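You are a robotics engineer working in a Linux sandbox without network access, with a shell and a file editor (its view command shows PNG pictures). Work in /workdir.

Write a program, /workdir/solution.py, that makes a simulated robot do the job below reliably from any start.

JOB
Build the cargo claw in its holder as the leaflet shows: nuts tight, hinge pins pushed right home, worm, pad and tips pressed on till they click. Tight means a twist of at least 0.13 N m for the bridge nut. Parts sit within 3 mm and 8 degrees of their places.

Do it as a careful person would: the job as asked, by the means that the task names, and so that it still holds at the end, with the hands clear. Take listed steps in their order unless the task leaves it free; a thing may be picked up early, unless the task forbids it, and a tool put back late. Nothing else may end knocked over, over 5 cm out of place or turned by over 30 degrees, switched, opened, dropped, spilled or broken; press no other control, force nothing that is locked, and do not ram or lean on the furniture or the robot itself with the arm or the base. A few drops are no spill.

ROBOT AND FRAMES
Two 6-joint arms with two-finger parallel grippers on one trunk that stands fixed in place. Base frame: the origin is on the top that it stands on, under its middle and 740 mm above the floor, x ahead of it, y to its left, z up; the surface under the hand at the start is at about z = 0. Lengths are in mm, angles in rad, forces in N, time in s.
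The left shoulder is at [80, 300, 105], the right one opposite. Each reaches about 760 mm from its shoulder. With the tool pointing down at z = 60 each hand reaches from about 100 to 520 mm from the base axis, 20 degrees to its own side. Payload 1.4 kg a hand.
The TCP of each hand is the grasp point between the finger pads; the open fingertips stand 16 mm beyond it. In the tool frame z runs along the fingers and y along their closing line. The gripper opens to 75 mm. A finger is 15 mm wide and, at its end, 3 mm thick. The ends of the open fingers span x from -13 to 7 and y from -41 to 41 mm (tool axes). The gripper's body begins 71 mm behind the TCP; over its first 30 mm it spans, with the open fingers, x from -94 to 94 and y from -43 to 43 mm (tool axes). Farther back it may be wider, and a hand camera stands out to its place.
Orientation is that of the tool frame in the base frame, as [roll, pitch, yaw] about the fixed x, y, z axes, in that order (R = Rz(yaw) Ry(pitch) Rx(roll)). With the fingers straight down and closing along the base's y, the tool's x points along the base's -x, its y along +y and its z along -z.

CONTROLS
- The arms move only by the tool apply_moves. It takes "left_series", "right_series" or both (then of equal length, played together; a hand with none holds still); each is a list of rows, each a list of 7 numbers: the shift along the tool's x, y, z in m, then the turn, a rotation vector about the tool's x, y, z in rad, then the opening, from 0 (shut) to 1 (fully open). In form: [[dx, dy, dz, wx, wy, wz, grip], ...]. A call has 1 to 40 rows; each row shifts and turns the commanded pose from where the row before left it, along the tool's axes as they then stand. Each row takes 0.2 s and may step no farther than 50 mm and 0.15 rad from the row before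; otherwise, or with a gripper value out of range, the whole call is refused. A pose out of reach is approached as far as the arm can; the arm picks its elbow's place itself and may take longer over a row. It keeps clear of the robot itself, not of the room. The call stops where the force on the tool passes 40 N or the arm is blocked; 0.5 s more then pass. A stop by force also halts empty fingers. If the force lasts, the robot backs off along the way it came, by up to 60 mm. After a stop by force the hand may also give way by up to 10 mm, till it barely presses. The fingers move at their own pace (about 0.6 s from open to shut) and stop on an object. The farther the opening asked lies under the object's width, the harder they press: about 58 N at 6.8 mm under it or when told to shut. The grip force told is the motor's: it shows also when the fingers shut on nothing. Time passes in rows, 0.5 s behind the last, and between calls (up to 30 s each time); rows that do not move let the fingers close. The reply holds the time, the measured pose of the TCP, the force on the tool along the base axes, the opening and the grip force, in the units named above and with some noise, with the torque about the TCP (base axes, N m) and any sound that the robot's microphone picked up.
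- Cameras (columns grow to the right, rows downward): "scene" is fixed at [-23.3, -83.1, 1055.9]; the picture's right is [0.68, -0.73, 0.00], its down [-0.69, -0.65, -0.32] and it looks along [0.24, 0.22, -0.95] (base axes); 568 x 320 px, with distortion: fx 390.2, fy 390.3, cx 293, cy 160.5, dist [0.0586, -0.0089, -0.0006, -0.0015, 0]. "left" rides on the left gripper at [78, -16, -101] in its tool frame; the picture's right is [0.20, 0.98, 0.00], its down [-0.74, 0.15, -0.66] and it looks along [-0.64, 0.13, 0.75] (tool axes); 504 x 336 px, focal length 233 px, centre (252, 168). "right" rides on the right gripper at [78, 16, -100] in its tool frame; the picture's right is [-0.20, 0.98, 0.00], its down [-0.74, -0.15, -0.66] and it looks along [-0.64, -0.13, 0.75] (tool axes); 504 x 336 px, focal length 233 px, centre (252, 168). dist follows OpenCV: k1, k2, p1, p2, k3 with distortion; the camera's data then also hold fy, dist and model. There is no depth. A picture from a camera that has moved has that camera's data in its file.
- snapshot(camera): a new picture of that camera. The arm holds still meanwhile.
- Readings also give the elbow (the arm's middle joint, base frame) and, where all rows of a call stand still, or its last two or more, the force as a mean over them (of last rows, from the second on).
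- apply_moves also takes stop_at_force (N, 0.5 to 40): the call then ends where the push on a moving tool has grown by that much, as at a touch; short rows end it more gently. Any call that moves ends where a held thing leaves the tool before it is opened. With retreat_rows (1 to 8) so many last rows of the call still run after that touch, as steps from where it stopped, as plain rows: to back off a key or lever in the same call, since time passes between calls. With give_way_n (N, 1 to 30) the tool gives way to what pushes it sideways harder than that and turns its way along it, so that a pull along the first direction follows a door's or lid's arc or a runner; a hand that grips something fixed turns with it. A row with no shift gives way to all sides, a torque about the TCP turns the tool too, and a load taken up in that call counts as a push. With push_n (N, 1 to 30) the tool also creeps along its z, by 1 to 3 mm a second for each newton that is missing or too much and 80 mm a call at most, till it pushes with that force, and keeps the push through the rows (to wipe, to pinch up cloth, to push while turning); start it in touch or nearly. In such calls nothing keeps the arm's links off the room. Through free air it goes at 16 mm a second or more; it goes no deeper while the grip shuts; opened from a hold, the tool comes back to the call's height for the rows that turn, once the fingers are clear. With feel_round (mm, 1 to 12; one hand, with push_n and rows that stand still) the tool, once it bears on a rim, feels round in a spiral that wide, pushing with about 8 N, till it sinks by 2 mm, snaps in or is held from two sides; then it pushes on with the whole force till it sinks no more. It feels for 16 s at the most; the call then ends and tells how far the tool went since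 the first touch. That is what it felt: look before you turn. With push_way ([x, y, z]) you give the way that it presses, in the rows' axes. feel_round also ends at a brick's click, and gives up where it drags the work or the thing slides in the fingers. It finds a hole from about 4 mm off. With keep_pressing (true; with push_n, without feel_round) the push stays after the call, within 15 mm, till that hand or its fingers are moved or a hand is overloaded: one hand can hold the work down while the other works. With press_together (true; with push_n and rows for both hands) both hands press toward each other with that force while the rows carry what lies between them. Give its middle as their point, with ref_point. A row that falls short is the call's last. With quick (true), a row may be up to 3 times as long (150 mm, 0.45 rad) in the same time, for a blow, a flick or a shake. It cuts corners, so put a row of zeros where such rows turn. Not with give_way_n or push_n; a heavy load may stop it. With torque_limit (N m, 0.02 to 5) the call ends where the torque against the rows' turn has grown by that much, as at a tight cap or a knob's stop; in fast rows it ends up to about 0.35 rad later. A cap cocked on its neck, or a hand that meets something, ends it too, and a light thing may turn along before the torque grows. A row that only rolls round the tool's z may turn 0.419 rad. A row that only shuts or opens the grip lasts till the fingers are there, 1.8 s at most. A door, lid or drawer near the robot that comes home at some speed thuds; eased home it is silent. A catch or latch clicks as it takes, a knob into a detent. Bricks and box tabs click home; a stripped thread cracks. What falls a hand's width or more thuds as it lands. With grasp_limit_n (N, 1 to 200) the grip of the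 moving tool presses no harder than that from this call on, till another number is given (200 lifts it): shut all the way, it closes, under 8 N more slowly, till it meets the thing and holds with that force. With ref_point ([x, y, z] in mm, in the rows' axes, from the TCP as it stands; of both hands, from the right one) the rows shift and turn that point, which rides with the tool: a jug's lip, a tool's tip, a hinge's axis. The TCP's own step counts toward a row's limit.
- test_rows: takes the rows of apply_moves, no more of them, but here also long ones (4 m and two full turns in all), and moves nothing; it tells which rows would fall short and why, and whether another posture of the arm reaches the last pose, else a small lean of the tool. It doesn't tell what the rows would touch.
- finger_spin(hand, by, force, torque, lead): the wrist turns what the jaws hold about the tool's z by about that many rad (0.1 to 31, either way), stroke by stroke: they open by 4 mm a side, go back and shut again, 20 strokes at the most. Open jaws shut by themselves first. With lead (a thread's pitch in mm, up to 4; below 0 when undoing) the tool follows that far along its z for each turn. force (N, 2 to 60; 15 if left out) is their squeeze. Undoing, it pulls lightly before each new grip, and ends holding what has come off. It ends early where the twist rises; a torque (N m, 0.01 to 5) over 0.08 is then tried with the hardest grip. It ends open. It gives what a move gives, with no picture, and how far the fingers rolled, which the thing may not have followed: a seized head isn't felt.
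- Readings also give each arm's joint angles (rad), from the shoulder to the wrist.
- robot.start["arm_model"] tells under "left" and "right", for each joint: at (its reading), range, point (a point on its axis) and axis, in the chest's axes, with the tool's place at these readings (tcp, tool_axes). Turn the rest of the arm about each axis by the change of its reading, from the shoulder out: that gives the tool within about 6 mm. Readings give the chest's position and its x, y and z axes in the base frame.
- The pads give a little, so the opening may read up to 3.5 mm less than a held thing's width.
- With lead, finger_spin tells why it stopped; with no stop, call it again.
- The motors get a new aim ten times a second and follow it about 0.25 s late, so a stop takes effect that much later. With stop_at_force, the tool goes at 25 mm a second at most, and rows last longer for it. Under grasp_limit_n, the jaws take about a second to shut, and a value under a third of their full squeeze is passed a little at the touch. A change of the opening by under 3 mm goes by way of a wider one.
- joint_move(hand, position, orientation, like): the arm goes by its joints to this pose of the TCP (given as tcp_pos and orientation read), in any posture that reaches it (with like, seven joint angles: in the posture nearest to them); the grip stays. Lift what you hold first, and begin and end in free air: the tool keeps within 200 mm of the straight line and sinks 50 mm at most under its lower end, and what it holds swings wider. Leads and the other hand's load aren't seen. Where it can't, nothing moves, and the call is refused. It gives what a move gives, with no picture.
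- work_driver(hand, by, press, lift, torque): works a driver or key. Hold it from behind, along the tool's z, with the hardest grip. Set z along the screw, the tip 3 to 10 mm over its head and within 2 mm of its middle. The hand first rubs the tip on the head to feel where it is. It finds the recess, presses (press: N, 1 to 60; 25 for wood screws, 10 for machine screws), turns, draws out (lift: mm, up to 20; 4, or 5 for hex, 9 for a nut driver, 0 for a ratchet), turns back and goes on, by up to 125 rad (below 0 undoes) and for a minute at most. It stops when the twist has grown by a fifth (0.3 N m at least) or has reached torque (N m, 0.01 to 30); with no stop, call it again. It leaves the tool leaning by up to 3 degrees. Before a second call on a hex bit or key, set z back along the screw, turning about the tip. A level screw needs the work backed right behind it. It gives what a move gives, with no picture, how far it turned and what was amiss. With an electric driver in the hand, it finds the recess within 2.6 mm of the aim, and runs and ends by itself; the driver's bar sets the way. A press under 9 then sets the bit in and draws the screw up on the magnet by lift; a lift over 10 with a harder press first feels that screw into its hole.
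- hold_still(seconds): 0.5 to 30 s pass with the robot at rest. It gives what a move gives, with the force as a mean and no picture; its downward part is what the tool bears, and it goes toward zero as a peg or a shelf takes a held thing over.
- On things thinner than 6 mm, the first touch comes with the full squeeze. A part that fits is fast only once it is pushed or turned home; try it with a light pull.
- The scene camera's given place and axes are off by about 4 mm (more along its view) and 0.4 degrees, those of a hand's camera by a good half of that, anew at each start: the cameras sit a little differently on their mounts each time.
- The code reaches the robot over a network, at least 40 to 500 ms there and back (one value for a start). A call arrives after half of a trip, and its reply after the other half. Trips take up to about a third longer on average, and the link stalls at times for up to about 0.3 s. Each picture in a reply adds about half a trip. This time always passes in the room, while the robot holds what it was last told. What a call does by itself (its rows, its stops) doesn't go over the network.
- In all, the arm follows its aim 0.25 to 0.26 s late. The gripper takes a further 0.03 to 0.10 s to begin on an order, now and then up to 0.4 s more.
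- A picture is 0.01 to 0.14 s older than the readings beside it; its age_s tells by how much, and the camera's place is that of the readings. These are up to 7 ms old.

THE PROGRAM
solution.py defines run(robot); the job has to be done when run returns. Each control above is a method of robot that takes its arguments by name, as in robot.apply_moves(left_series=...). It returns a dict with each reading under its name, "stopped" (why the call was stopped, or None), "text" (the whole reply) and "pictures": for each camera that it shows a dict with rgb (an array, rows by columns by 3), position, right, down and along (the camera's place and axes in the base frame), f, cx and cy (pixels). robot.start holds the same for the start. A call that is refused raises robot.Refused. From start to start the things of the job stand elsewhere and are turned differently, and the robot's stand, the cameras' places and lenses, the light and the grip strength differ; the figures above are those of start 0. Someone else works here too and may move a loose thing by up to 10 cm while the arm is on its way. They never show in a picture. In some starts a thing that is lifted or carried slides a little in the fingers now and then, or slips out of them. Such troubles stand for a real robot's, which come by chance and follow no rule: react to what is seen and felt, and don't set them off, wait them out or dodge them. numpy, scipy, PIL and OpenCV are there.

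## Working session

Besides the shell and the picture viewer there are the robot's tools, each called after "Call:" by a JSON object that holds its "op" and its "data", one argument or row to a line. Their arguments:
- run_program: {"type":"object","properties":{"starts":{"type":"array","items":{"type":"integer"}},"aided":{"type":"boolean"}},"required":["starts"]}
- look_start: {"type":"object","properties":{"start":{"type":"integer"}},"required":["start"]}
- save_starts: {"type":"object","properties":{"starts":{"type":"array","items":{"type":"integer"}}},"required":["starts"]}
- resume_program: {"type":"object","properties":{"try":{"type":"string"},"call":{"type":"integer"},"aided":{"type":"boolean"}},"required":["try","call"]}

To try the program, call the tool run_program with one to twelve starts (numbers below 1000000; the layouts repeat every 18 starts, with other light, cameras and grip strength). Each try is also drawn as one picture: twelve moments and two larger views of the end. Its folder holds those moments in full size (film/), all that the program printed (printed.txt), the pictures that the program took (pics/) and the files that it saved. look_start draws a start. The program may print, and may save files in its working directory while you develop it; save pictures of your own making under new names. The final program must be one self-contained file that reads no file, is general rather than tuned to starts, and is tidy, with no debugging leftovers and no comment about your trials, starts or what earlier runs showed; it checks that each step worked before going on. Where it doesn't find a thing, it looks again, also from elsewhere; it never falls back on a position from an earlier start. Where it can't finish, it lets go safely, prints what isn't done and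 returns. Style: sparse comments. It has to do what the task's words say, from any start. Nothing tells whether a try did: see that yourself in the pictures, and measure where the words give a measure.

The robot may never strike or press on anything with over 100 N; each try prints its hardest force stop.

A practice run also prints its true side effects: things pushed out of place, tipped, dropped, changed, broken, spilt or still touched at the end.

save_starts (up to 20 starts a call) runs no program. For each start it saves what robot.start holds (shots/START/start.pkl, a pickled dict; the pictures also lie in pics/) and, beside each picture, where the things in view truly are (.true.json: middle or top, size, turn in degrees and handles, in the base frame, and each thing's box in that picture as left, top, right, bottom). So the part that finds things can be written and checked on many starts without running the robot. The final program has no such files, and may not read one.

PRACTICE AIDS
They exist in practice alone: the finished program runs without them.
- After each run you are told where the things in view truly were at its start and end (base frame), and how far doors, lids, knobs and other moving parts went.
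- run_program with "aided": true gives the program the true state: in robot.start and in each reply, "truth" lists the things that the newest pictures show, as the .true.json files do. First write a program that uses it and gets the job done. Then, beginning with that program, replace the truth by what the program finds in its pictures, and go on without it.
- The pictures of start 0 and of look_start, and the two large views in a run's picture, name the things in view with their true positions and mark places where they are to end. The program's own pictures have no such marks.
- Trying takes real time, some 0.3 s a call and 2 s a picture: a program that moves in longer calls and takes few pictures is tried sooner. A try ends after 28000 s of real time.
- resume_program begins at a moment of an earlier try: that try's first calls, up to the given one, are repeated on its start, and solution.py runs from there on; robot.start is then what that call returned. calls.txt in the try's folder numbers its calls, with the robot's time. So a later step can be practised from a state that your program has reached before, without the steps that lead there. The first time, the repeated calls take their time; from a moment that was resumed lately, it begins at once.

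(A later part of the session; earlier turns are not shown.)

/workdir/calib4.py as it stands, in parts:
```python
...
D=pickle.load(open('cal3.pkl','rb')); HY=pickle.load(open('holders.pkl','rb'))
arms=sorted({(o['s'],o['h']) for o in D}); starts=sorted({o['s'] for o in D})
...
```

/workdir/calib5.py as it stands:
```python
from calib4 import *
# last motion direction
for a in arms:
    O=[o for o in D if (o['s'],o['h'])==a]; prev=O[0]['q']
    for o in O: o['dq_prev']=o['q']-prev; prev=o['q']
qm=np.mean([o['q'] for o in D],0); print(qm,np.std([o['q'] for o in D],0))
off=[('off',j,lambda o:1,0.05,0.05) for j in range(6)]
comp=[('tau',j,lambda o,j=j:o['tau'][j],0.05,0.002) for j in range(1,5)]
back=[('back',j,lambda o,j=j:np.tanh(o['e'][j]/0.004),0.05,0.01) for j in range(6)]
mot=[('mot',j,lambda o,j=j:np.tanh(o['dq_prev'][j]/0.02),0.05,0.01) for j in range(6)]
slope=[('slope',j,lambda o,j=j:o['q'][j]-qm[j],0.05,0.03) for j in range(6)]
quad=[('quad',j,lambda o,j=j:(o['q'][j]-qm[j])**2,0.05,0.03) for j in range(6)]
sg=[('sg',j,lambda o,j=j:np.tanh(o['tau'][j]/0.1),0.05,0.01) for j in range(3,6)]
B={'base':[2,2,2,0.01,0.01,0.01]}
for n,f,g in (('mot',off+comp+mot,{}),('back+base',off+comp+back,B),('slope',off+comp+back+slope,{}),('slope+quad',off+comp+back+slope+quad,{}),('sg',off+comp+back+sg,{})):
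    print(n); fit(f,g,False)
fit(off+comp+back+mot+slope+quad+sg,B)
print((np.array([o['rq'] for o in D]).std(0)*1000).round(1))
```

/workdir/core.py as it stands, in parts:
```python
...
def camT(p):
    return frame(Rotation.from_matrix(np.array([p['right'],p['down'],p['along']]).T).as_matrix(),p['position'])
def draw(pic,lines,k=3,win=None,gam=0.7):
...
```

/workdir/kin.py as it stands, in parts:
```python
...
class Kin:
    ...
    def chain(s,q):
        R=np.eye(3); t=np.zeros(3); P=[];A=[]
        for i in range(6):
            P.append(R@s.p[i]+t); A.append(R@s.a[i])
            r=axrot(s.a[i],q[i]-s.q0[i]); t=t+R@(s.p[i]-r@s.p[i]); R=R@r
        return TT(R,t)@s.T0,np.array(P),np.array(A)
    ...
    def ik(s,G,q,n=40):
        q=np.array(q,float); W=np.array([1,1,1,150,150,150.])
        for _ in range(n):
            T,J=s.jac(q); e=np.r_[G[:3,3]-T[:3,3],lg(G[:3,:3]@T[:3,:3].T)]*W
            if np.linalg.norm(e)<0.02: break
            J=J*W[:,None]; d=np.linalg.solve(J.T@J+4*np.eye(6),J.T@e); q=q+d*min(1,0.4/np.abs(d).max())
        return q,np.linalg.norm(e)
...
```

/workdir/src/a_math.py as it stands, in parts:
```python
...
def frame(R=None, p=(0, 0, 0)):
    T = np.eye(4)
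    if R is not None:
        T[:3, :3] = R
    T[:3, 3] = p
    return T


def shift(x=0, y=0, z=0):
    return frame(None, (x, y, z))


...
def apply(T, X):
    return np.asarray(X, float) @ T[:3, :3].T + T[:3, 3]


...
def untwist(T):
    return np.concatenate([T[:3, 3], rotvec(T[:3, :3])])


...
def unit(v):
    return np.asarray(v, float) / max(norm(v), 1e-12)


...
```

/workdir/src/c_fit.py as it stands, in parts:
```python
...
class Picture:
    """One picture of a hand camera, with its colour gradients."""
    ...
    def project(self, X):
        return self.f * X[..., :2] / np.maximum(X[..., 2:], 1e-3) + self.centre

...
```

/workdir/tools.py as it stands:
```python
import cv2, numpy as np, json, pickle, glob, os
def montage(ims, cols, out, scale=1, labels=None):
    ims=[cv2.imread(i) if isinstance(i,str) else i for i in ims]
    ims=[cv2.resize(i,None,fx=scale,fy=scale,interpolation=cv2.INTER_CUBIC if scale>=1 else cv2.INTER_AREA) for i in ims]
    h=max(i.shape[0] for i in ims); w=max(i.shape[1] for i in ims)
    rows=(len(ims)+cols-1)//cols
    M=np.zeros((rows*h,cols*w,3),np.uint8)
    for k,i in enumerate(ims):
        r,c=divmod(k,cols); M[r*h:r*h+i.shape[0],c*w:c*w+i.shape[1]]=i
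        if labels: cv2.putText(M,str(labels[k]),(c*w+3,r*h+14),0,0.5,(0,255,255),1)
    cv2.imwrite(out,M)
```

```bash
cd /workdir && cat > t1.py <<'EOF'
from calib4 import *
for a in arms[:4]:
    O=[o for o in D if (o['s'],o['h'])==a]
    M=[inv(o['l']['T'])@camT(o['l']['pic']) for o in O]
    d=np.array([untwist(inv(M[0])@m) for m in M])*[1,1,1,57.3,57.3,57.3]
    print(a,d.std(0))
print(D[0]['l']['pic'])
EOF
python t1.py; cat runs/007_start2/calls.txt | head -20; cat runs/007_start2/pics/*left.json | head -60
```

```text
(2, 'left') [2.84 0.65 0.69 0.33 0.76 0.94]
(2, 'right') [2.87 0.73 0.97 0.46 0.79 0.93]
(5, 'left') [3.07 0.72 1.31 0.46 1.07 1.03]
(5, 'right') [2.71 0.56 1.33 0.42 0.9  0.86]
{'position': array([323.1, 116.8, 187.5]), 'right': array([ 0.96, -0.11,  0.26]), 'down': array([-0.28, -0.27,  0.92]), 'along': array([-0.03, -0.96, -0.29]), 'f': 233.2, 'cx': 252.0, 'cy': 168.0, 'age_s': 0.047, 'rgb': None}
1 1.2 s apply_moves
2 2.7 s apply_moves
3 5.5 s apply_moves
4 8.2 s apply_moves
5 9.0 s apply_moves
6 9.2 s snapshot
7 10.3 s apply_moves
8 10.4 s snapshot
9 11.5 s apply_moves
10 11.7 s snapshot
11 12.8 s apply_moves
12 13.1 s snapshot
13 14.2 s apply_moves
14 14.4 s snapshot
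15 15.5 s apply_moves
16 15.6 s snapshot
17 17.1 s apply_moves
18 20.6 s apply_moves
19 20.8 s snapshot
20 23.2 s apply_moves
{"position": [320.2, 278.7, 217.1], "right": [-0.206, 0.9785, -0.0101], "down": [0.7384, 0.1621, 0.6545], "along": [0.6421, 0.1275, -0.7559], "f": 233.2, "cx": 252.0, "cy": 168.0, "age_s": 0.026}{"position": [178.2, 281.9, 297.3], "right": [-0.1861, 0.9793, -0.0798], "down": [0.4574, 0.1582, 0.8751], "along": [0.8695, 0.1264, -0.4773], "f": 233.2, "cx": 252.0, "cy": 168.0, "age_s": 0.031}{"position": [178.0, 281.9, 297.3], "right": [-0.1865, 0.9792, -0.0792], "down": [0.4586, 0.1581, 0.8744], "along": [0.8688, 0.1268, -0.4786], "f": 233.2, "cx": 252.0, "cy": 168.0, "age_s": 0.043}{"position": [177.9, 281.8, 297.2], "right": [-0.1855, 0.9796, -0.0775], "down": [0.4588, 0.1561, 0.8747], "along": [0.8689, 0.1267, -0.4784], "f": 233.2, "cx": 252.0, "cy": 168.0, "age_s": 0.048}{"position": [177.8, 281.9, 297.4], "right": [-0.1867, 0.9794, -0.0774], "down": [0.4599, 0.1568, 0.874], "along": [0.8681, 0.1276, -0.4797], "f": 233.2, "cx": 252.0, "cy": 168.0, "age_s": 0.043}{"position": [177.7, 281.7, 297.4], "right": [-0.1857, 0.9797, -0.0758], "down": [0.46, 0.1549, 0.8743], "along": [0.8682, 0.1275, -0.4795], "f": 233.2, "cx": 252.0, "cy": 168.0, "age_s": 0.035}{"position": [177.7, 282.0, 297.4], "right": [-0.1873, 0.9793, -0.0773], "down": [0.46, 0.157, 0.8739], "along": [0.8679, 0.1281, -0.4799], "f": 233.2, "cx": 252.0, "cy": 168.0, "age_s": 0.026}{"position": [265.3, 64.5, 242.5], "right": [0.8978, 0.4398, -0.0238], "down": [0.2289, -0.42, 0.8782], "along": [0.3762, -0.7939, -0.4777], "f": 233.2, "cx": 252.0, "cy": 168.0, "age_s": 0.037}{"position": [372.7, 16.4, 261.0], "right": [0.8282, -0.3149, 0.4635], "down": [-0.5595, -0.4174, 0.7162], "along":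 [-0.032, -0.8525, -0.5219], "f": 233.2, "cx": 252.0, "cy": 168.0, "age_s": 0.027}{"position": [242.6, -19.3, 206.4], "right": [0.6282, 0.66, -0.4121], "down": [0.6117, -0.0917, 0.7857], "along": [0.4808, -0.7457, -0.4614], "f": 233.2, "cx": 252.0, "cy": 168.0, "age_s": 0.023}{"position": [121.2, -251.4, 211.8], "right": [-0.6117, 0.6077, -0.5065], "down": [0.2536, 0.757, 0.6022], "along": [0.7494, 0.2399, -0.6172], "f": 233.2, "cx": 252.0, "cy": 168.0, "age_s": 0.032}{"position": [191.2, 6.2, 236.3], "right": [0.7967, 0.6005, 0.0691], "down": [0.2803, -0.4682, 0.838], "along": [0.5355, -0.6483, -0.5412], "f": 233.2, "cx": 252.0, "cy": 168.0, "age_s": 0.051}{"position": [240.1, -78.3, 230.2], "right": [-0.0086, 0.8397, -0.543], "down": [0.74, 0.3706, 0.5614], "along": [0.6726, -0.3969, -0.6245], "f": 233.2, "cx": 252.0, "cy": 168.0, "age_s": 0.037}{"position": [206.4, -170.0, 232.9], "right": [-0.5846, 0.6589, -0.4733], "down": [0.5843, 0.7467, 0.318], "along": [0.5629, -0.0906, -0.8216], "f": 233.2, "cx": 252.0, "cy": 168.0, "age_s": 0.038}{"position": [176.4, -210.6, 226.5], "right": [-0.3482, 0.7739, -0.5289], "down": [0.3421, 0.6303, 0.6969], "along": [0.8727, 0.0616, -0.4843], "f": 233.2, "cx": 252.0, "cy": 168.0, "age_s": 0.026}{"position": [368.1, -68.4, 213.4], "right": [0.8371, -0.4014, 0.3718], "down": [-0.5025, -0.2955, 0.8125], "along": [-0.2162, -0.8669, -0.4491], "f": 233.2, "cx": 252.0, "cy": 168.0, "age_s": 0.023}{"position": [208.7, 19.9, 236.2], "right": [0.5981, 0.7064, -0.3786], "down": [0.5906, -0.069, 0.8041], "along": [0.5418, -0.7045, -0.4585], "f": 233.2, "cx": 252.0, "cy": 168.0, "age_s": 0.035}{"position": [382.2, 4.0, 225.1], "right": [0.8049, -0.4243, 0.415], "down": [-0.5484, -0.2643, 0.7933], "along": [-0.2269, -0.8661, -0.4454], "f": 233.2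, "cx": 252.0, "cy": 168.0, "age_s": 0.031}{"position": [116.6, -243.9, 227.5], "right": [-0.438, 0.746, -0.5016], "down": [0.2718, 0.6418, 0.7171], "along": [0.8569, 0.1778, -0.4839], "f": 233.2, "cx": 252.0, "cy": 168.0, "age_s": 0.03}{"position": [384.4, -32.6, 244.3], "right": [0.7556, -0.5852, 0.2944], "down": [-0.5908, -0.4148, 0.692], "along": [-0.2829, -0.6969, -0.6591], "f": 233.2, "cx": 252.0, "cy": 168.0, "age_s": 0.02}{"position": [183.5, -31.9, 177.8], "right": [0.6301, 0.7038, -0.3281], "down": [0.4724, -0.0121, 0.8813], "along": [0.6163, -0.7103, -0.3401], "f": 233.2, "cx": 252.0, "cy": 168.0, "age_s": 0.042}{"position": [317.1, -22.3, 210.6], "right": [0.9566, -0.0833, 0.279], "down": [-0.2796, -0.5297, 0.8007], "along": [0.0811, -0.8441, -0.53], "f": 233.2, "cx": 252.0, "cy": 168.0, "age_s": 0.022}{"position": [122.8, -115.3, 239.7], "right": [0.1614, 0.9316, -0.3254], "down": [0.4233, 0.2325, 0.8756], "along": [0.8915, -0.2792, -0.3569], "f": 233.2, "cx": 252.0, "cy": 168.0, "age_s": 0.021}{"position": [310.5, -7.6, 206.6], "right": [0.9289, 0.2856, 0.236], "down": [-0.0615, -0.5093, 0.8584], "along": [0.3653, -0.8118, -0.4556], "f": 233.2, "cx": 252.0, "cy": 168.0, "age_s": 0.024}{"position": [170.1, -152.1, 209.3], "right": [-0.3845, 0.8517, -0.3561], "down": [0.4867, 0.5148, 0.7058], "along": [0.7845, 0.0981, -0.6124], "f": 233.2, "cx": 252.0, "cy": 168.0, "age_s": 0.022}{"position": [267.9, -6.8, 218.8], "right": [0.8534, 0.4999, -0.1474], "down": [0.3073, -0.2541, 0.9171], "along": [0.421, -0.8279, -0.3705], "f": 233.2, "cx": 252.0, "cy": 168.0, "age_s": 0.032}{"position": [132.7, -153.3, 240.5], "right": [-0.3246, 0.9268, -0.1889], "down": [0.6523, 0.364, 0.6648], "along": [0.6849, 0.0926, -0.7228], "f": 233.2, "cx": 252.0, "cy": 168.0, "age_s": 0.021}{"position":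 [374.0, 52.5, 230.8], "right": [0.8574, -0.3477, 0.3796], "down": [-0.4708, -0.2315, 0.8514], "along": [-0.208, -0.9086, -0.3621], "f": 233.2, "cx": 252.0, "cy": 168.0, "age_s": 0.045}{"position": [117.3, -123.9, 263.9], "right": [0.0258, 0.911, -0.4116], "down": [0.5052, 0.3434, 0.7918], "along": [0.8626, -0.2284, -0.4513], "f": 233.2, "cx": 252.0, "cy": 168.0, "age_s": 0.039}
```

```bash
cd /workdir && cat > calib3b.py <<'EOF'
from core import *
from kin import Kin
D=pickle.load(open('cal3.pkl','rb'))
def torque(K,q):
    T,P,A=K.chain(q)
    pts=[((P[1]+P[2])/2,1.47,1),(P[2]*0.5+P[3]*0.5,0.98,2),(P[4],0.47,3),(P[5],0.4,4),(apply(T,[-44,0,-95]),0.75,5)]
    return np.array([sum(A[j]@np.cross(p-P[j],[0,0,-9.81e-3*m]) for p,m,k in pts if k>=j) for j in range(6)])
S={s:pickle.load(open(f'shots/{s}/start.pkl','rb')) for s in {o['s'] for o in D}}
mm=[]
for o in D:
    st=S[o['s']]; h=o['h']; l=o['l']; K=o['K']
    T0=frame(Rotation.from_euler('xyz',st[h+'_orientation']).as_matrix(),st[h+'_tcp_pos'])
    M=inv(T0)@camT(st['pictures'][h]); mm.append(np.r_[h=='left',untwist(M)])
    T=camT(l['pic'])@inv(M); q=K.ik(T,l['q'])[0]; o['q_end']=K.ik(l['T'],l['q'])[0]; o['qc']=K.ik(l['cmd'],l['q'])[0]; o['q']=q; o['e']=o['qc']-q; o['tau']=torque(K,q)
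print(np.unique(np.round(mm,4),axis=0))
print((np.array([o['q']-o['q_end'] for o in D]).std(0)*1000).round(1))
print((np.array([o['e'] for o in D]).std(0)*1000).round(1),(np.array([o['e'] for o in D]).mean(0)*1000).round(1))
pickle.dump(D,open('cal3.pkl','wb'))
EOF
python calib3b.py; python calib4.py; python calib5.py
```

```text
[[   0.     77.27   15.2  -101.53   -0.52   -0.63    1.69]
 [   0.     77.3    16.15 -100.86   -0.51   -0.63    1.69]
 [   0.     77.77   17.2  -101.3    -0.52   -0.64    1.69]
 [   0.     77.89   15.36 -101.24   -0.51   -0.63    1.69]
 [   0.     78.01   17.15 -101.24   -0.51   -0.63    1.69]
 [   0.     78.26   15.29 -100.97   -0.51   -0.63    1.69]
 [   1.     77.72  -15.74 -100.31   -0.6    -0.49    1.3 ]
 [   1.     77.86  -16.68  -99.96   -0.6    -0.49    1.31]
 [   1.     77.9   -15.45 -100.21   -0.6    -0.49    1.3 ]
 [   1.     77.96  -16.58 -100.23   -0.6    -0.49    1.3 ]
 [   1.     78.05  -16.08 -100.06   -0.6    -0.49    1.3 ]
 [   1.     78.59  -16.53 -100.21   -0.6    -0.49    1.31]]
[ 2.2  3.8  5.5  8.6  8.  21.3]
[ 6.7 18.6 18.2 17.7 15.  23.1] [ 0.6 -0.2 -4.4 -0.8 -0.3  0.3]
rms [1.29 1.29 0.89 0.32 0.32 0.64] med chi 37.7 z 3.51+-0.40 scale 0.0028+-0.0007
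rms [1.19 1.19 0.85 0.27 0.28 0.64] med chi 34.5 z 2.37+-0.43 scale 0.0038+-0.0007
rms [0.75 0.8  0.66 0.19 0.16 0.24] med chi 11.3 z 2.87+-0.37 scale 0.0019+-0.0006
off 1 1.7+-13.9 [-24  34  -6 -16  22  14  -8  10   6 -28   4  13]
off 2 -0.9+-13.9 [  3  -3  -5 -15   8  -7   8   1   0   1  -2  -2]
off 3 10.4+-14.3 [ 11 -13  17  25  19  17   0  -5  16  14  13  20]
off 4 13.8+-13.9 [ 33 -39  32  45  40  47  37   6 -27  -1  -3   9]
off 5 7.8+-13.9 [ 12  27 -46 -10  38  42  13  -3   7 -37  12  45]
off 6 3.7+-13.9 [  6  22   2   8   3 -35 -31   4 -21  30  57   4]
tau 2 0.4+-0.6 [ 1  1  0  1 -1  1  0  0  0  0  0  0]
tau 3 -0.6+-0.8 [-1  1  0  0 -2  0  0  1 -2  0 -1 -3]
tau 4 6.4+-0.9 [7 4 5 8 6 6 7 7 9 4 6 8]
tau 5 15.3+-1.2 [15 13 17 18 16 15 13 15 17 17 14 15]
back 1 -3.4+-1.4 [-3 -3 -3 -3 -5 -4 -3 -3 -3 -2 -4 -4]
back 2 -1.3+-1.4 [-2  0 -1 -2 -1  0 -2 -2 -1 -1 -1 -1]
back 3 -0.4+-1.4 [-1  0  0  0  0  1  0 -1 -1  0 -1 -1]
back 4 -1.7+-1.4 [-1 -1 -1 -1 -4 -3 -1 -2 -3 -5  0  0]
back 5 -2.5+-1.4 [-2 -1 -2 -2 -4 -5 -2 -2 -3 -3 -2 -1]
back 6 -7.9+-1.5 [ -4  -4  -3  -3 -24 -23  -6  -5 -10 -10  -2  -2]
{2: [332.1, -161.6, 1.9], 5: [315.0, -20.8, -0.5], 9: [311.9, -19.5, 0.1], 12: [321.0, -63.9, 0.5], 13: [330.6, 34.0, -0.4], 15: [324.8, -70.3, -0.1]}
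[2.7 3.5 5.9 5.1 3.4 5.3]
[0.84 0.19 1.49 1.16 1.6  0.03] [0.2  0.24 0.3  0.2  0.21 1.09]
mot
rms [0.75 0.8  0.68 0.18 0.17 0.25] med chi 12.8 z 3.23+-0.38 scale 0.0004+-0.0006
back+base
rms [0.66 0.74 0.41 0.17 0.15 0.22] med chi 6.9 z 3.52+-0.70 scale 0.0007+-0.0006
slope
rms [0.72 0.78 0.65 0.19 0.16 0.24] med chi 11.1 z 3.08+-0.71 scale -0.0005+-0.0011
slope+quad
rms [0.7  0.74 0.61 0.18 0.15 0.23] med chi 10.1 z 3.21+-0.75 scale -0.0007+-0.0012
sg
rms [0.74 0.79 0.66 0.19 0.16 0.24] med chi 11.0 z 2.68+-0.37 scale 0.0019+-0.0006
rms [0.54 0.6  0.36 0.15 0.13 0.19] med chi 5.2 z 4.17+-1.00 scale -0.0028+-0.0013
off 1 2.1+-14.1 [-27  35  -5 -11  27   6 -11  12   9 -24   4  13]
off 2 4.1+-16.9 [ 13  10 -10  -9  28   5   3   5  13  -8  -8  11]
off 3 10.6+-17.9 [10  9 16  8  7 22 12 -1 12 11 20 12]
off 4 -0.9+-15.4 [ 17 -46  13  33  21  32  18 -17 -47  -9 -21  -5]
off 5 -1.2+-13.9 [ -7  25 -54 -17  32  31   3  -9  -6 -52   0  37]
off 6 6.5+-13.9 [ 14  20   6  13   2 -37 -30   5 -14  39  61   4]
tau 2 -0.1+-1.4 [ 0 -1  1  1 -2  0  0  0 -1  0  1 -1]
tau 3 -0.5+-1.9 [-1 -1  0  1 -2 -1 -1  0  0  0 -1 -1]
tau 4 5.2+-1.9 [5 5 4 6 6 4 5 5 6 4 5 6]
tau 5 5.0+-17.3 [5 5 5 5 5 5 5 5 5 5 5 5]
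back 1 -1.5+-2.9 [-1  1 -3 -2 -1 -1 -4  0 -1 -2 -3 -2]
back 2 -1.0+-2.9 [ 0  1 -1 -2 -1 -1 -3 -2  0  0 -1 -2]
back 3 -0.7+-2.9 [ 0  0 -1  1 -3  1  2 -2  0 -4  0 -2]
back 4 -1.7+-2.9 [-2 -1 -1 -2 -5 -2 -1 -3  0 -4 -1  1]
back 5 -0.8+-2.9 [-1  3 -1 -2  0  3 -4 -1 -1  0 -5 -2]
back 6 -4.9+-3.0 [ -5 -10  -2  -4  -9 -11  -9   1  -4  -5  -1   1]
mot 1 -1.8+-2.9 [-2 -4  0 -2 -2 -2  0 -3 -3 -1 -1 -2]
mot 2 -0.1+-2.9 [-1 -1  0  0  0  0  2  0 -1  0  0  0]
mot 3 0.5+-2.9 [ 0 -1  1 -2  4 -1 -2  0 -1  5  0  2]
mot 4 0.1+-2.9 [ 1 -1  0  1  3 -2  0  1 -3  0  1 -1]
mot 5 -1.8+-2.9 [  0  -5  -1   0  -4 -10   1  -1  -2  -3   3   0]
mot 6 -2.7+-3.0 [  3   4  -1   1 -15 -12   4  -5  -3  -4  -2  -2]
slope 1 -1.5+-8.7 [ -3  -7  -3   2 -22   7   3  -1  -1  12  -5   0]
slope 2 1.6+-13.3 [ 5  4 -7  0  3 -4 -1 -1  8 -6  3 16]
slope 3 -3.8+-8.7 [  8 -16  -8   1  -1  -6  -7   0  -3  -9  -1  -5]
slope 4 -4.5+-8.8 [ -3  -3  -4  -1  -3 -14  -4  -6  -6  -9  -4   1]
slope 5 -0.8+-13.2 [ -5   1  -6  -8   1  27   7  -4  -9 -15   6  -5]
slope 6 -0.5+-8.5 [-2  2 -1  1  0  0 -1  0 -3 -3  0  0]
quad 1 -13.2+-9.3 [ -9  -9  12 -22 -34 -16 -16  -3 -13 -46   8 -14]
quad 2 -9.6+-9.4 [-13  -4  -8 -20  -3  -8 -14   6   5 -15 -18 -26]
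quad 3 6.6+-8.8 [ 10  17   3  11  13 -12  -2  -3   9   7   9  20]
quad 4 -6.4+-9.0 [ -1 -20   8   3  14   4   3  -9 -26 -20  -3 -31]
quad 5 0.8+-8.9 [-13  -3   2  -4  26 -15  -4  22 -25  14  11  -1]
quad 6 -0.3+-8.5 [ 0  0  0  0  0  0  0  1 -1 -3  0  0]
sg 4 18.4+-6.9 [19  2 19 21 19 20 19 27 21 14 18 22]
sg 5 2.5+-2.9 [ 2  3  0  0  6 10  3  1  1 -2  4  2]
sg 6 -46.6+-47.7 [-47 -47 -47 -47 -47 -47 -47 -47 -47 -47 -47 -46]
{2: [330.1, -161.1, 2.3], 5: [313.1, -20.0, -0.5], 9: [310.8, -22.3, -0.2], 12: [319.2, -63.0, 0.6], 13: [326.7, 33.7, -0.5], 15: [321.0, -70.2, -0.1]}
[2.2 3.  4.7 4.2 2.9 4.3]
```

```bash
cd /workdir
python - <<'EOF'
import pickle,glob,numpy as np
for f in sorted(glob.glob('runs/00[3456]*/*.pkl')):
    L=pickle.load(open(f,'rb')); print(f,[(i,l['tag']) for i,l in enumerate(L)])
s=pickle.load(open('shots/0/start.pkl','rb'))
print(s.keys())
import json
T={}
for c in ('left','right','scene'):
    for t in json.load(open(f'shots/0/pics/000_{c}.true.json'))['things']: T[(t['name'],tuple(t['centre']))]=t
for k in sorted(T): print(k,T[k]['yaw'])
EOF
```

```text
runs/004_start0/left.pkl [(0, 'leaf'), (1, 'leaf'), (2, 'leaf'), (3, 'leaf'), (4, 'leaf'), (5, 'leaf'), (6, 'leaf'), (7, 'leaf'), (8, 'holder'), (9, 'holder'), (10, 'holder'), (11, 'holder'), (12, 'holder'), (13, 'holder'), (14, 'holder'), (15, 'holder'), (16, 'holder'), (17, 'holder')]
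runs/004_start0/right.pkl [(0, 'leaf'), (1, 'leaf'), (2, 'leaf'), (3, 'leaf')]
runs/005_start0/left.pkl [(0, 'leaf'), (1, 'leaf'), (2, 'leaf'), (3, 'leaf'), (4, 'leaf'), (5, 'leaf'), (6, 'leaf'), (7, 'leaf'), (8, 'holder'), (9, 'holder'), (10, 'holder'), (11, 'holder'), (12, 'holder'), (13, 'holder'), (14, 'holder'), (15, 'holder'), (16, 'holder'), (17, 'holder'), (18, 'holder'), (19, 'holder')]
runs/005_start0/right.pkl [(0, 'leaf'), (1, 'leaf'), (2, 'leaf'), (3, 'leaf'), (4, 'leaf')]
runs/006_start0/left.pkl [(0, 'pin'), (1, 'pin'), (2, 'pin'), (3, 'pin'), (4, 'pin'), (5, 'pin'), (6, 'servo'), (7, 'servo'), (8, 'servo'), (9, 'servo'), (10, 'servo'), (11, 'servo'), (12, 'bush'), (13, 'bush'), (14, 'finger'), (15, 'finger'), (16, 'finger'), (17, 'finger'), (18, 'finger')]
runs/006_start0/right.pkl [(0, 'pad'), (1, 'pad'), (2, 'pad'), (3, 'pad'), (4, 'pad'), (5, 'tip'), (6, 'tip'), (7, 'tip'), (8, 'tip'), (9, 'tip'), (10, 'nut'), (11, 'nut'), (12, 'nut'), (13, 'nut'), (14, 'nut'), (15, 'nut'), (16, 'worm'), (17, 'worm'), (18, 'worm'), (19, 'worm'), (20, 'worm'), (21, 'bridge'), (22, 'bridge'), (23, 'bridge'), (24, 'bridge')]
dict_keys(['stopped', 'text', 'clock', 'left_tcp_pos', 'left_orientation', 'left_contact_force', 'left_moment', 'left_grip_width', 'left_finger_force', 'left_joint angles', 'left_elbow', 'right_tcp_pos', 'right_orientation', 'right_contact_force', 'right_moment', 'right_grip_width', 'right_finger_force', 'right_joint angles', 'right_elbow', 'chest position', 'chest axes', 'pictures', 'arm_model'])
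('bearing bridge', (124.0, -173.0, 9.0)) 23.0
('bridge nut', (265.0, -74.0, 7.0)) 100.0
('bridge nut', (323.0, -150.0, 7.0)) -178.0
('bronze bush', (269.0, 33.0, 5.0)) -163.0
('claw servo', (158.0, 52.0, 22.0)) -138.0
('hinge pin', (140.0, 211.0, 6.0)) -85.0
('hinge pin', (220.0, 476.0, 6.0)) -69.0
('hinge pin', (229.0, 324.0, 6.0)) -104.0
('palm pad', (247.0, -314.0, 8.0)) -115.0
('rubber tip', (284.0, -24.0, 10.0)) 68.0
('rubber tip', (324.0, -55.0, 10.0)) 103.0
('toothed finger', (349.0, 268.0, 61.0)) -13.0
('toothed finger', (362.0, 325.0, 61.0)) -13.0
('toothed finger', (376.0, 381.0, 61.0)) -13.0
('toothed finger', (389.0, 438.0, 61.0)) -13.0
('worm gear', (206.0, -102.0, 16.0)) 67.0
```

```bash
cd /workdir && python - <<'EOF'
from core import *
L=pickle.load(open('runs/005_start0/left.pkl','rb')); R=pickle.load(open('runs/005_start0/right.pkl','rb'))
montage([l['pic']['rgb'][:,:,::-1] for l in L[:8]+R[:4]],3,'v/a.png',1,list(range(12)))
EOF
```

```text
(no output)
```

View /workdir/v/a.png

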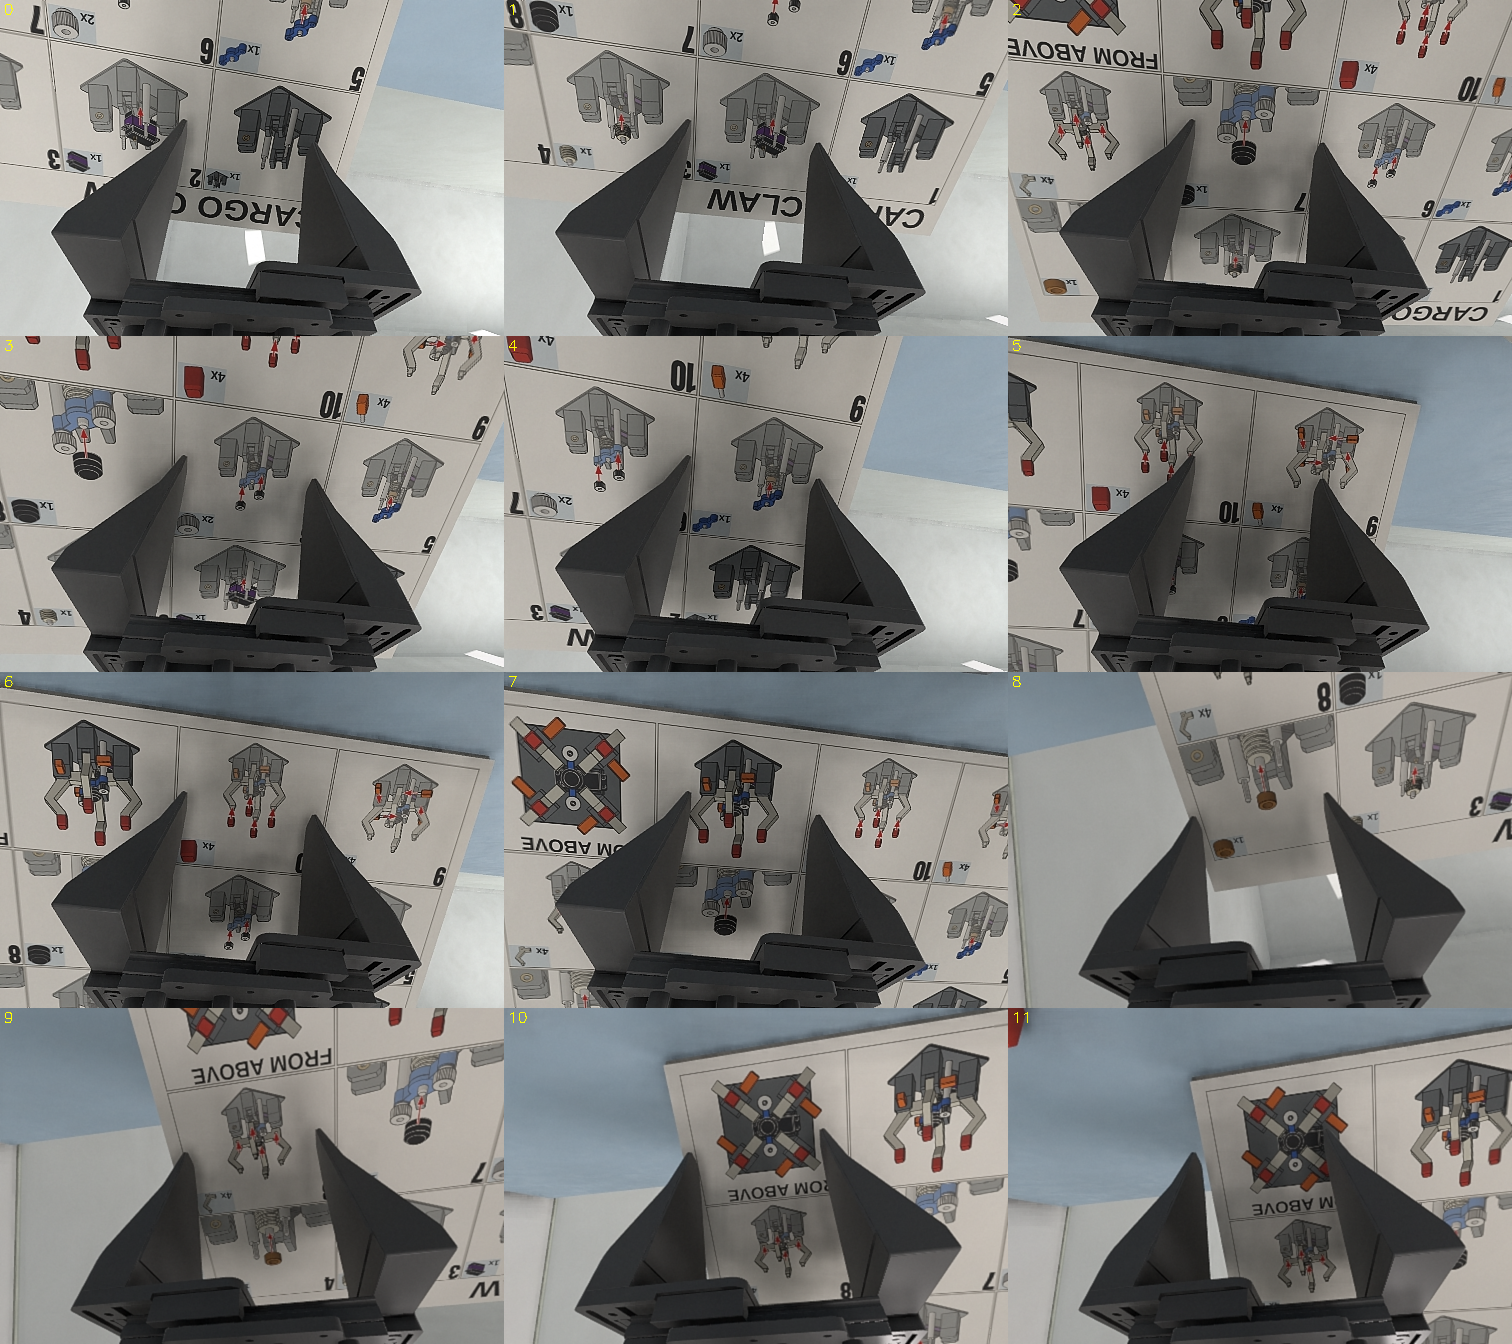

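```bash
cd /workdir && python - <<'EOF'
from core import *
L=pickle.load(open('runs/005_start0/left.pkl','rb')); R=pickle.load(open('runs/005_start0/right.pkl','rb'))
def cr(l,x,y,w=130,h=130,k=4):
    im=l['pic']['rgb'][max(y,0):y+h,max(x,0):x+w,::-1][::-1,::-1]
    return (255*np.clip(cv2.resize(im,None,fx=k,fy=k,interpolation=cv2.INTER_CUBIC)/190.,0,1)**0.8).astype(np.uint8)
montage([cr(L[7],5,40),cr(L[7],165,60),cr(L[6],30,40),cr(L[2],10,55),cr(L[5],260,60),cr(L[3],20,25,130,130)],3,'v/a.png')
EOF
```

```text
(no output)
```

View /workdir/v/a.png

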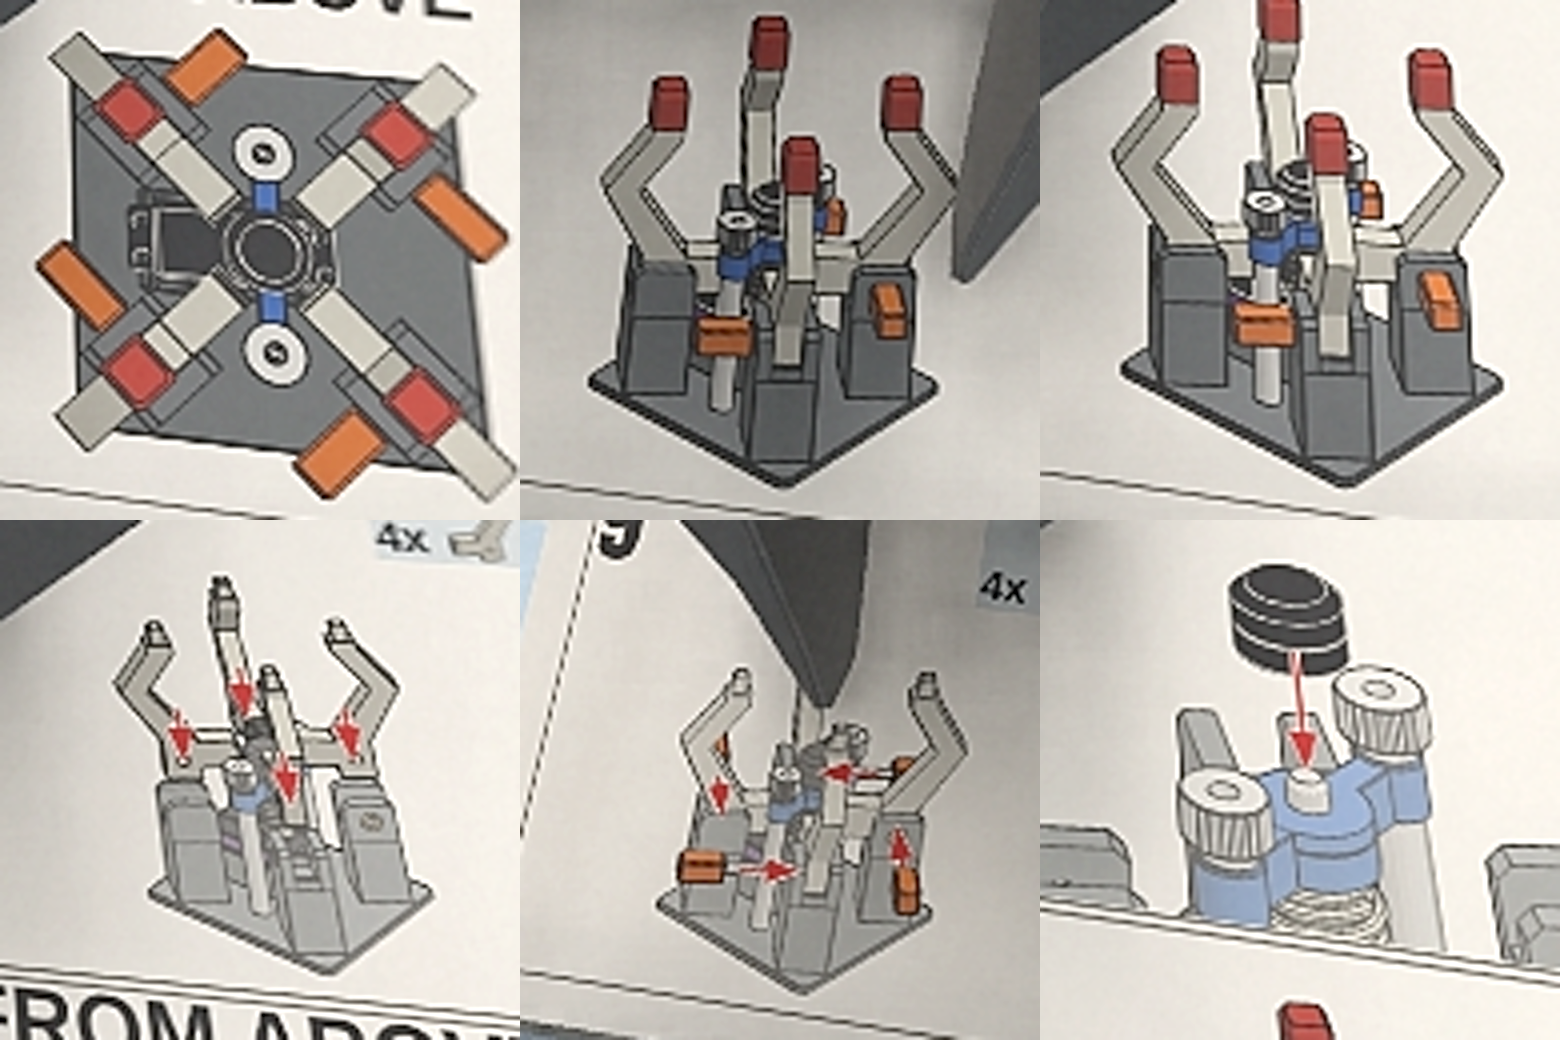

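```bash
cd /workdir && cat > d6.py <<'EOF'
from core import *
import mj
from kin import Kin
L6={h:pickle.load(open(f'runs/006_start0/{h}.pkl','rb')) for h in ('left','right')}
TR=dict(pad=(247,-314,8,-115),tip=(324,-55,10,103),nut=(323,-150,7,-178),worm=(206,-102,16,67),bridge=(124,-173,9,23),pin=(229,324,6,-104),servo=(158,52,22,-138),bush=(269,33,5,-163),finger=(349,268,61,-13))
def camtrue(l):
    C=camT(l['pic']); b=np.array([60,300 if l['h']=='left' else -300,0]); v=unit((C[:3,3]-b)*[1,1,0]); c=b+v*170+[0,0,250]
    return shift(*c)@frame(rot(rad(4.5)*np.cross(UP,v)))@shift(*-c)@C
if __name__=='__main__':
    ims=[];lab=[]
    for h in L6:
        for i,l in enumerate(L6[h]):
            if l['tag'] not in sys.argv[1].split(','): continue
            pic=Picture(l['pic']); P=apply(inv(camtrue(l)),TR[l['tag']][:3]); uv=pic.project(P); w=int(float(sys.argv[2])*233/P[2])
            ims.append(draw(pic,[],380/w,(uv[0]-w/2,uv[1]-w/2,w,w))[::-1,::-1]); lab.append(f"{l['tag']}{i}")
    montage(ims,4,'v/a.png',1,lab)
EOF
python d6.py servo,bridge,worm 95
```

```text
(no output)
```

View /workdir/v/a.png

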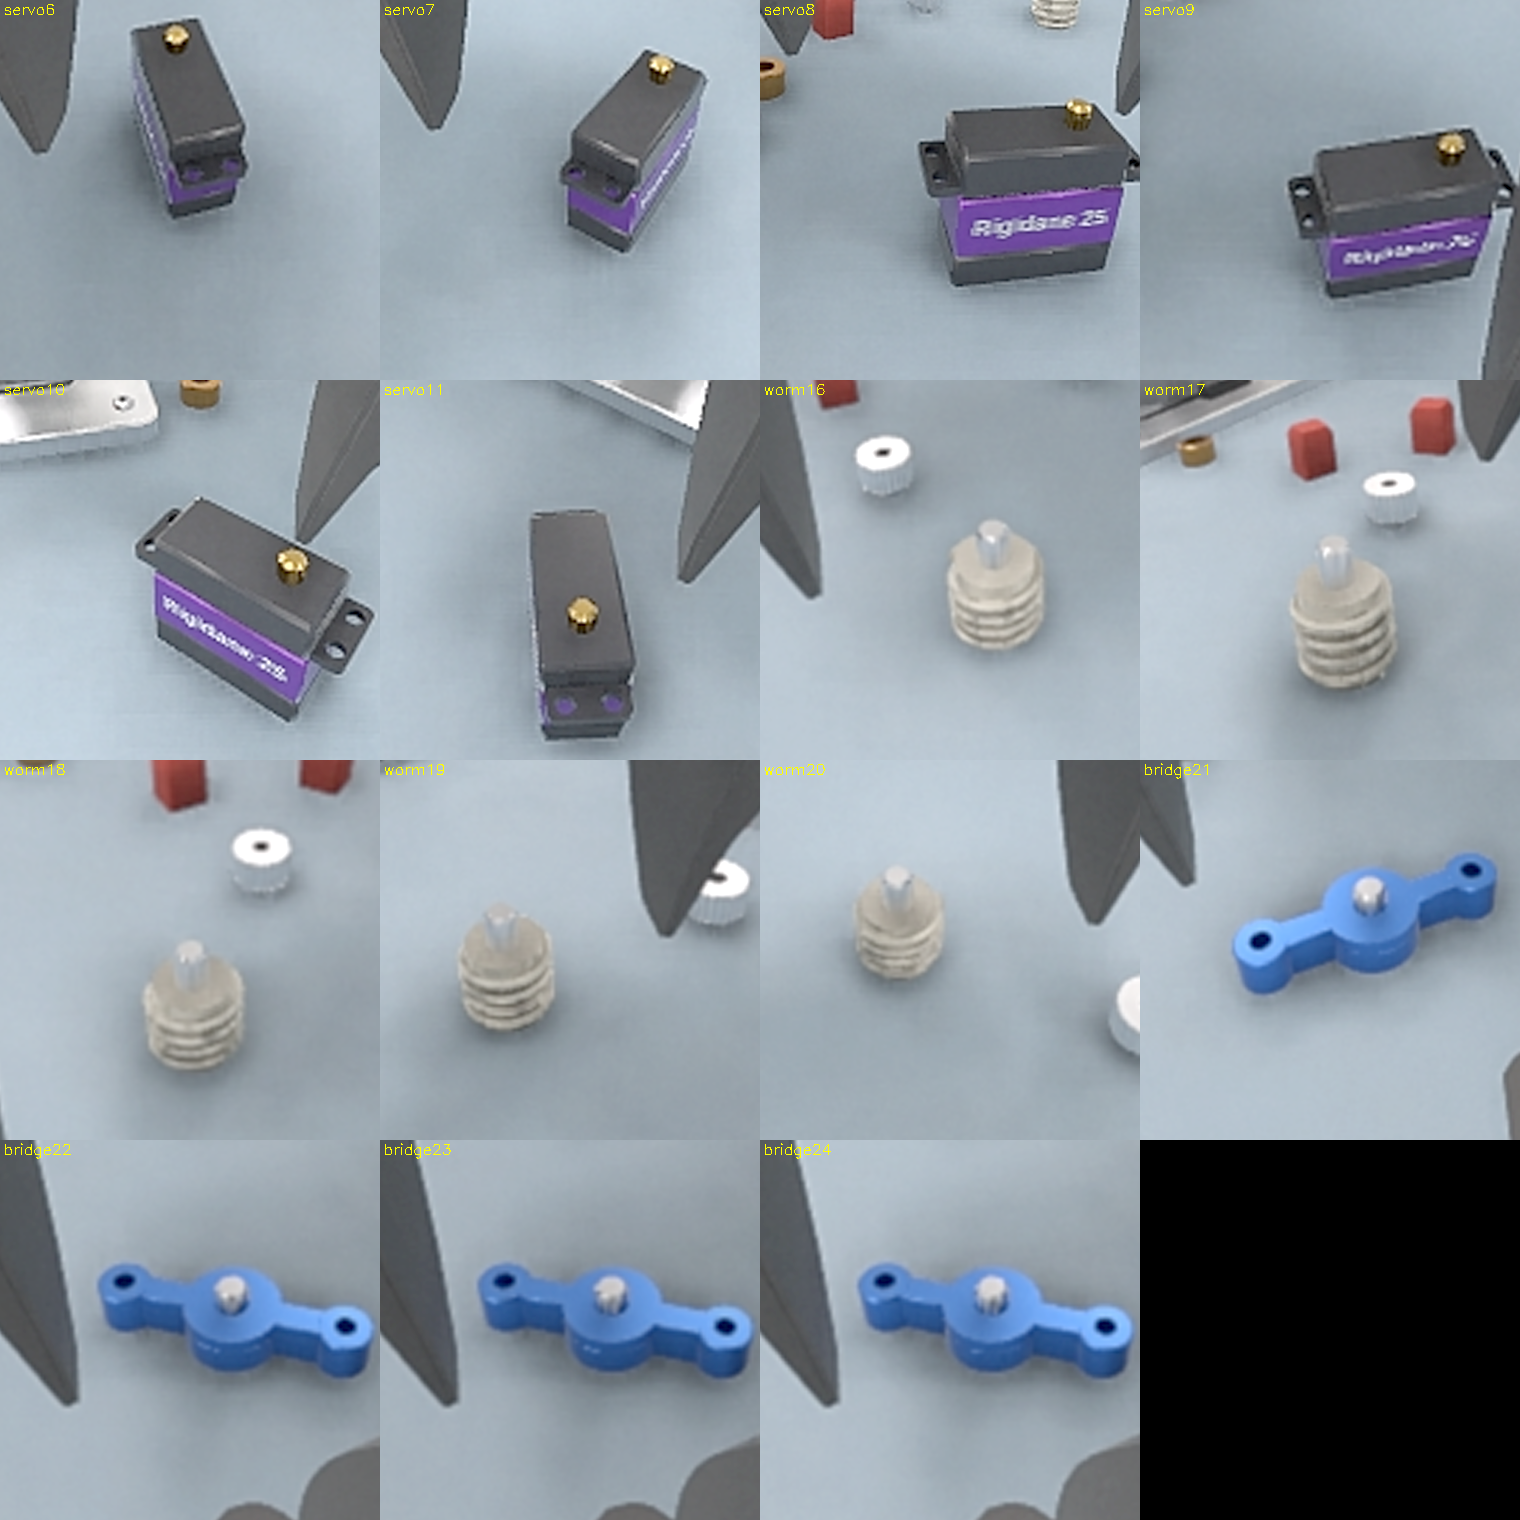

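```bash
cd /workdir && python d6.py pad,tip,nut,bush 50 && cp v/a.png v/b.png && python d6.py pin,finger 150 && python - <<'EOF'
import cv2
a=cv2.imread('/workdir/v/b.png'); cv2.imwrite('/workdir/v/b.png',cv2.resize(a,None,fx=0.6,fy=0.6,interpolation=cv2.INTER_AREA))
EOF
```

```text
(no output)
```

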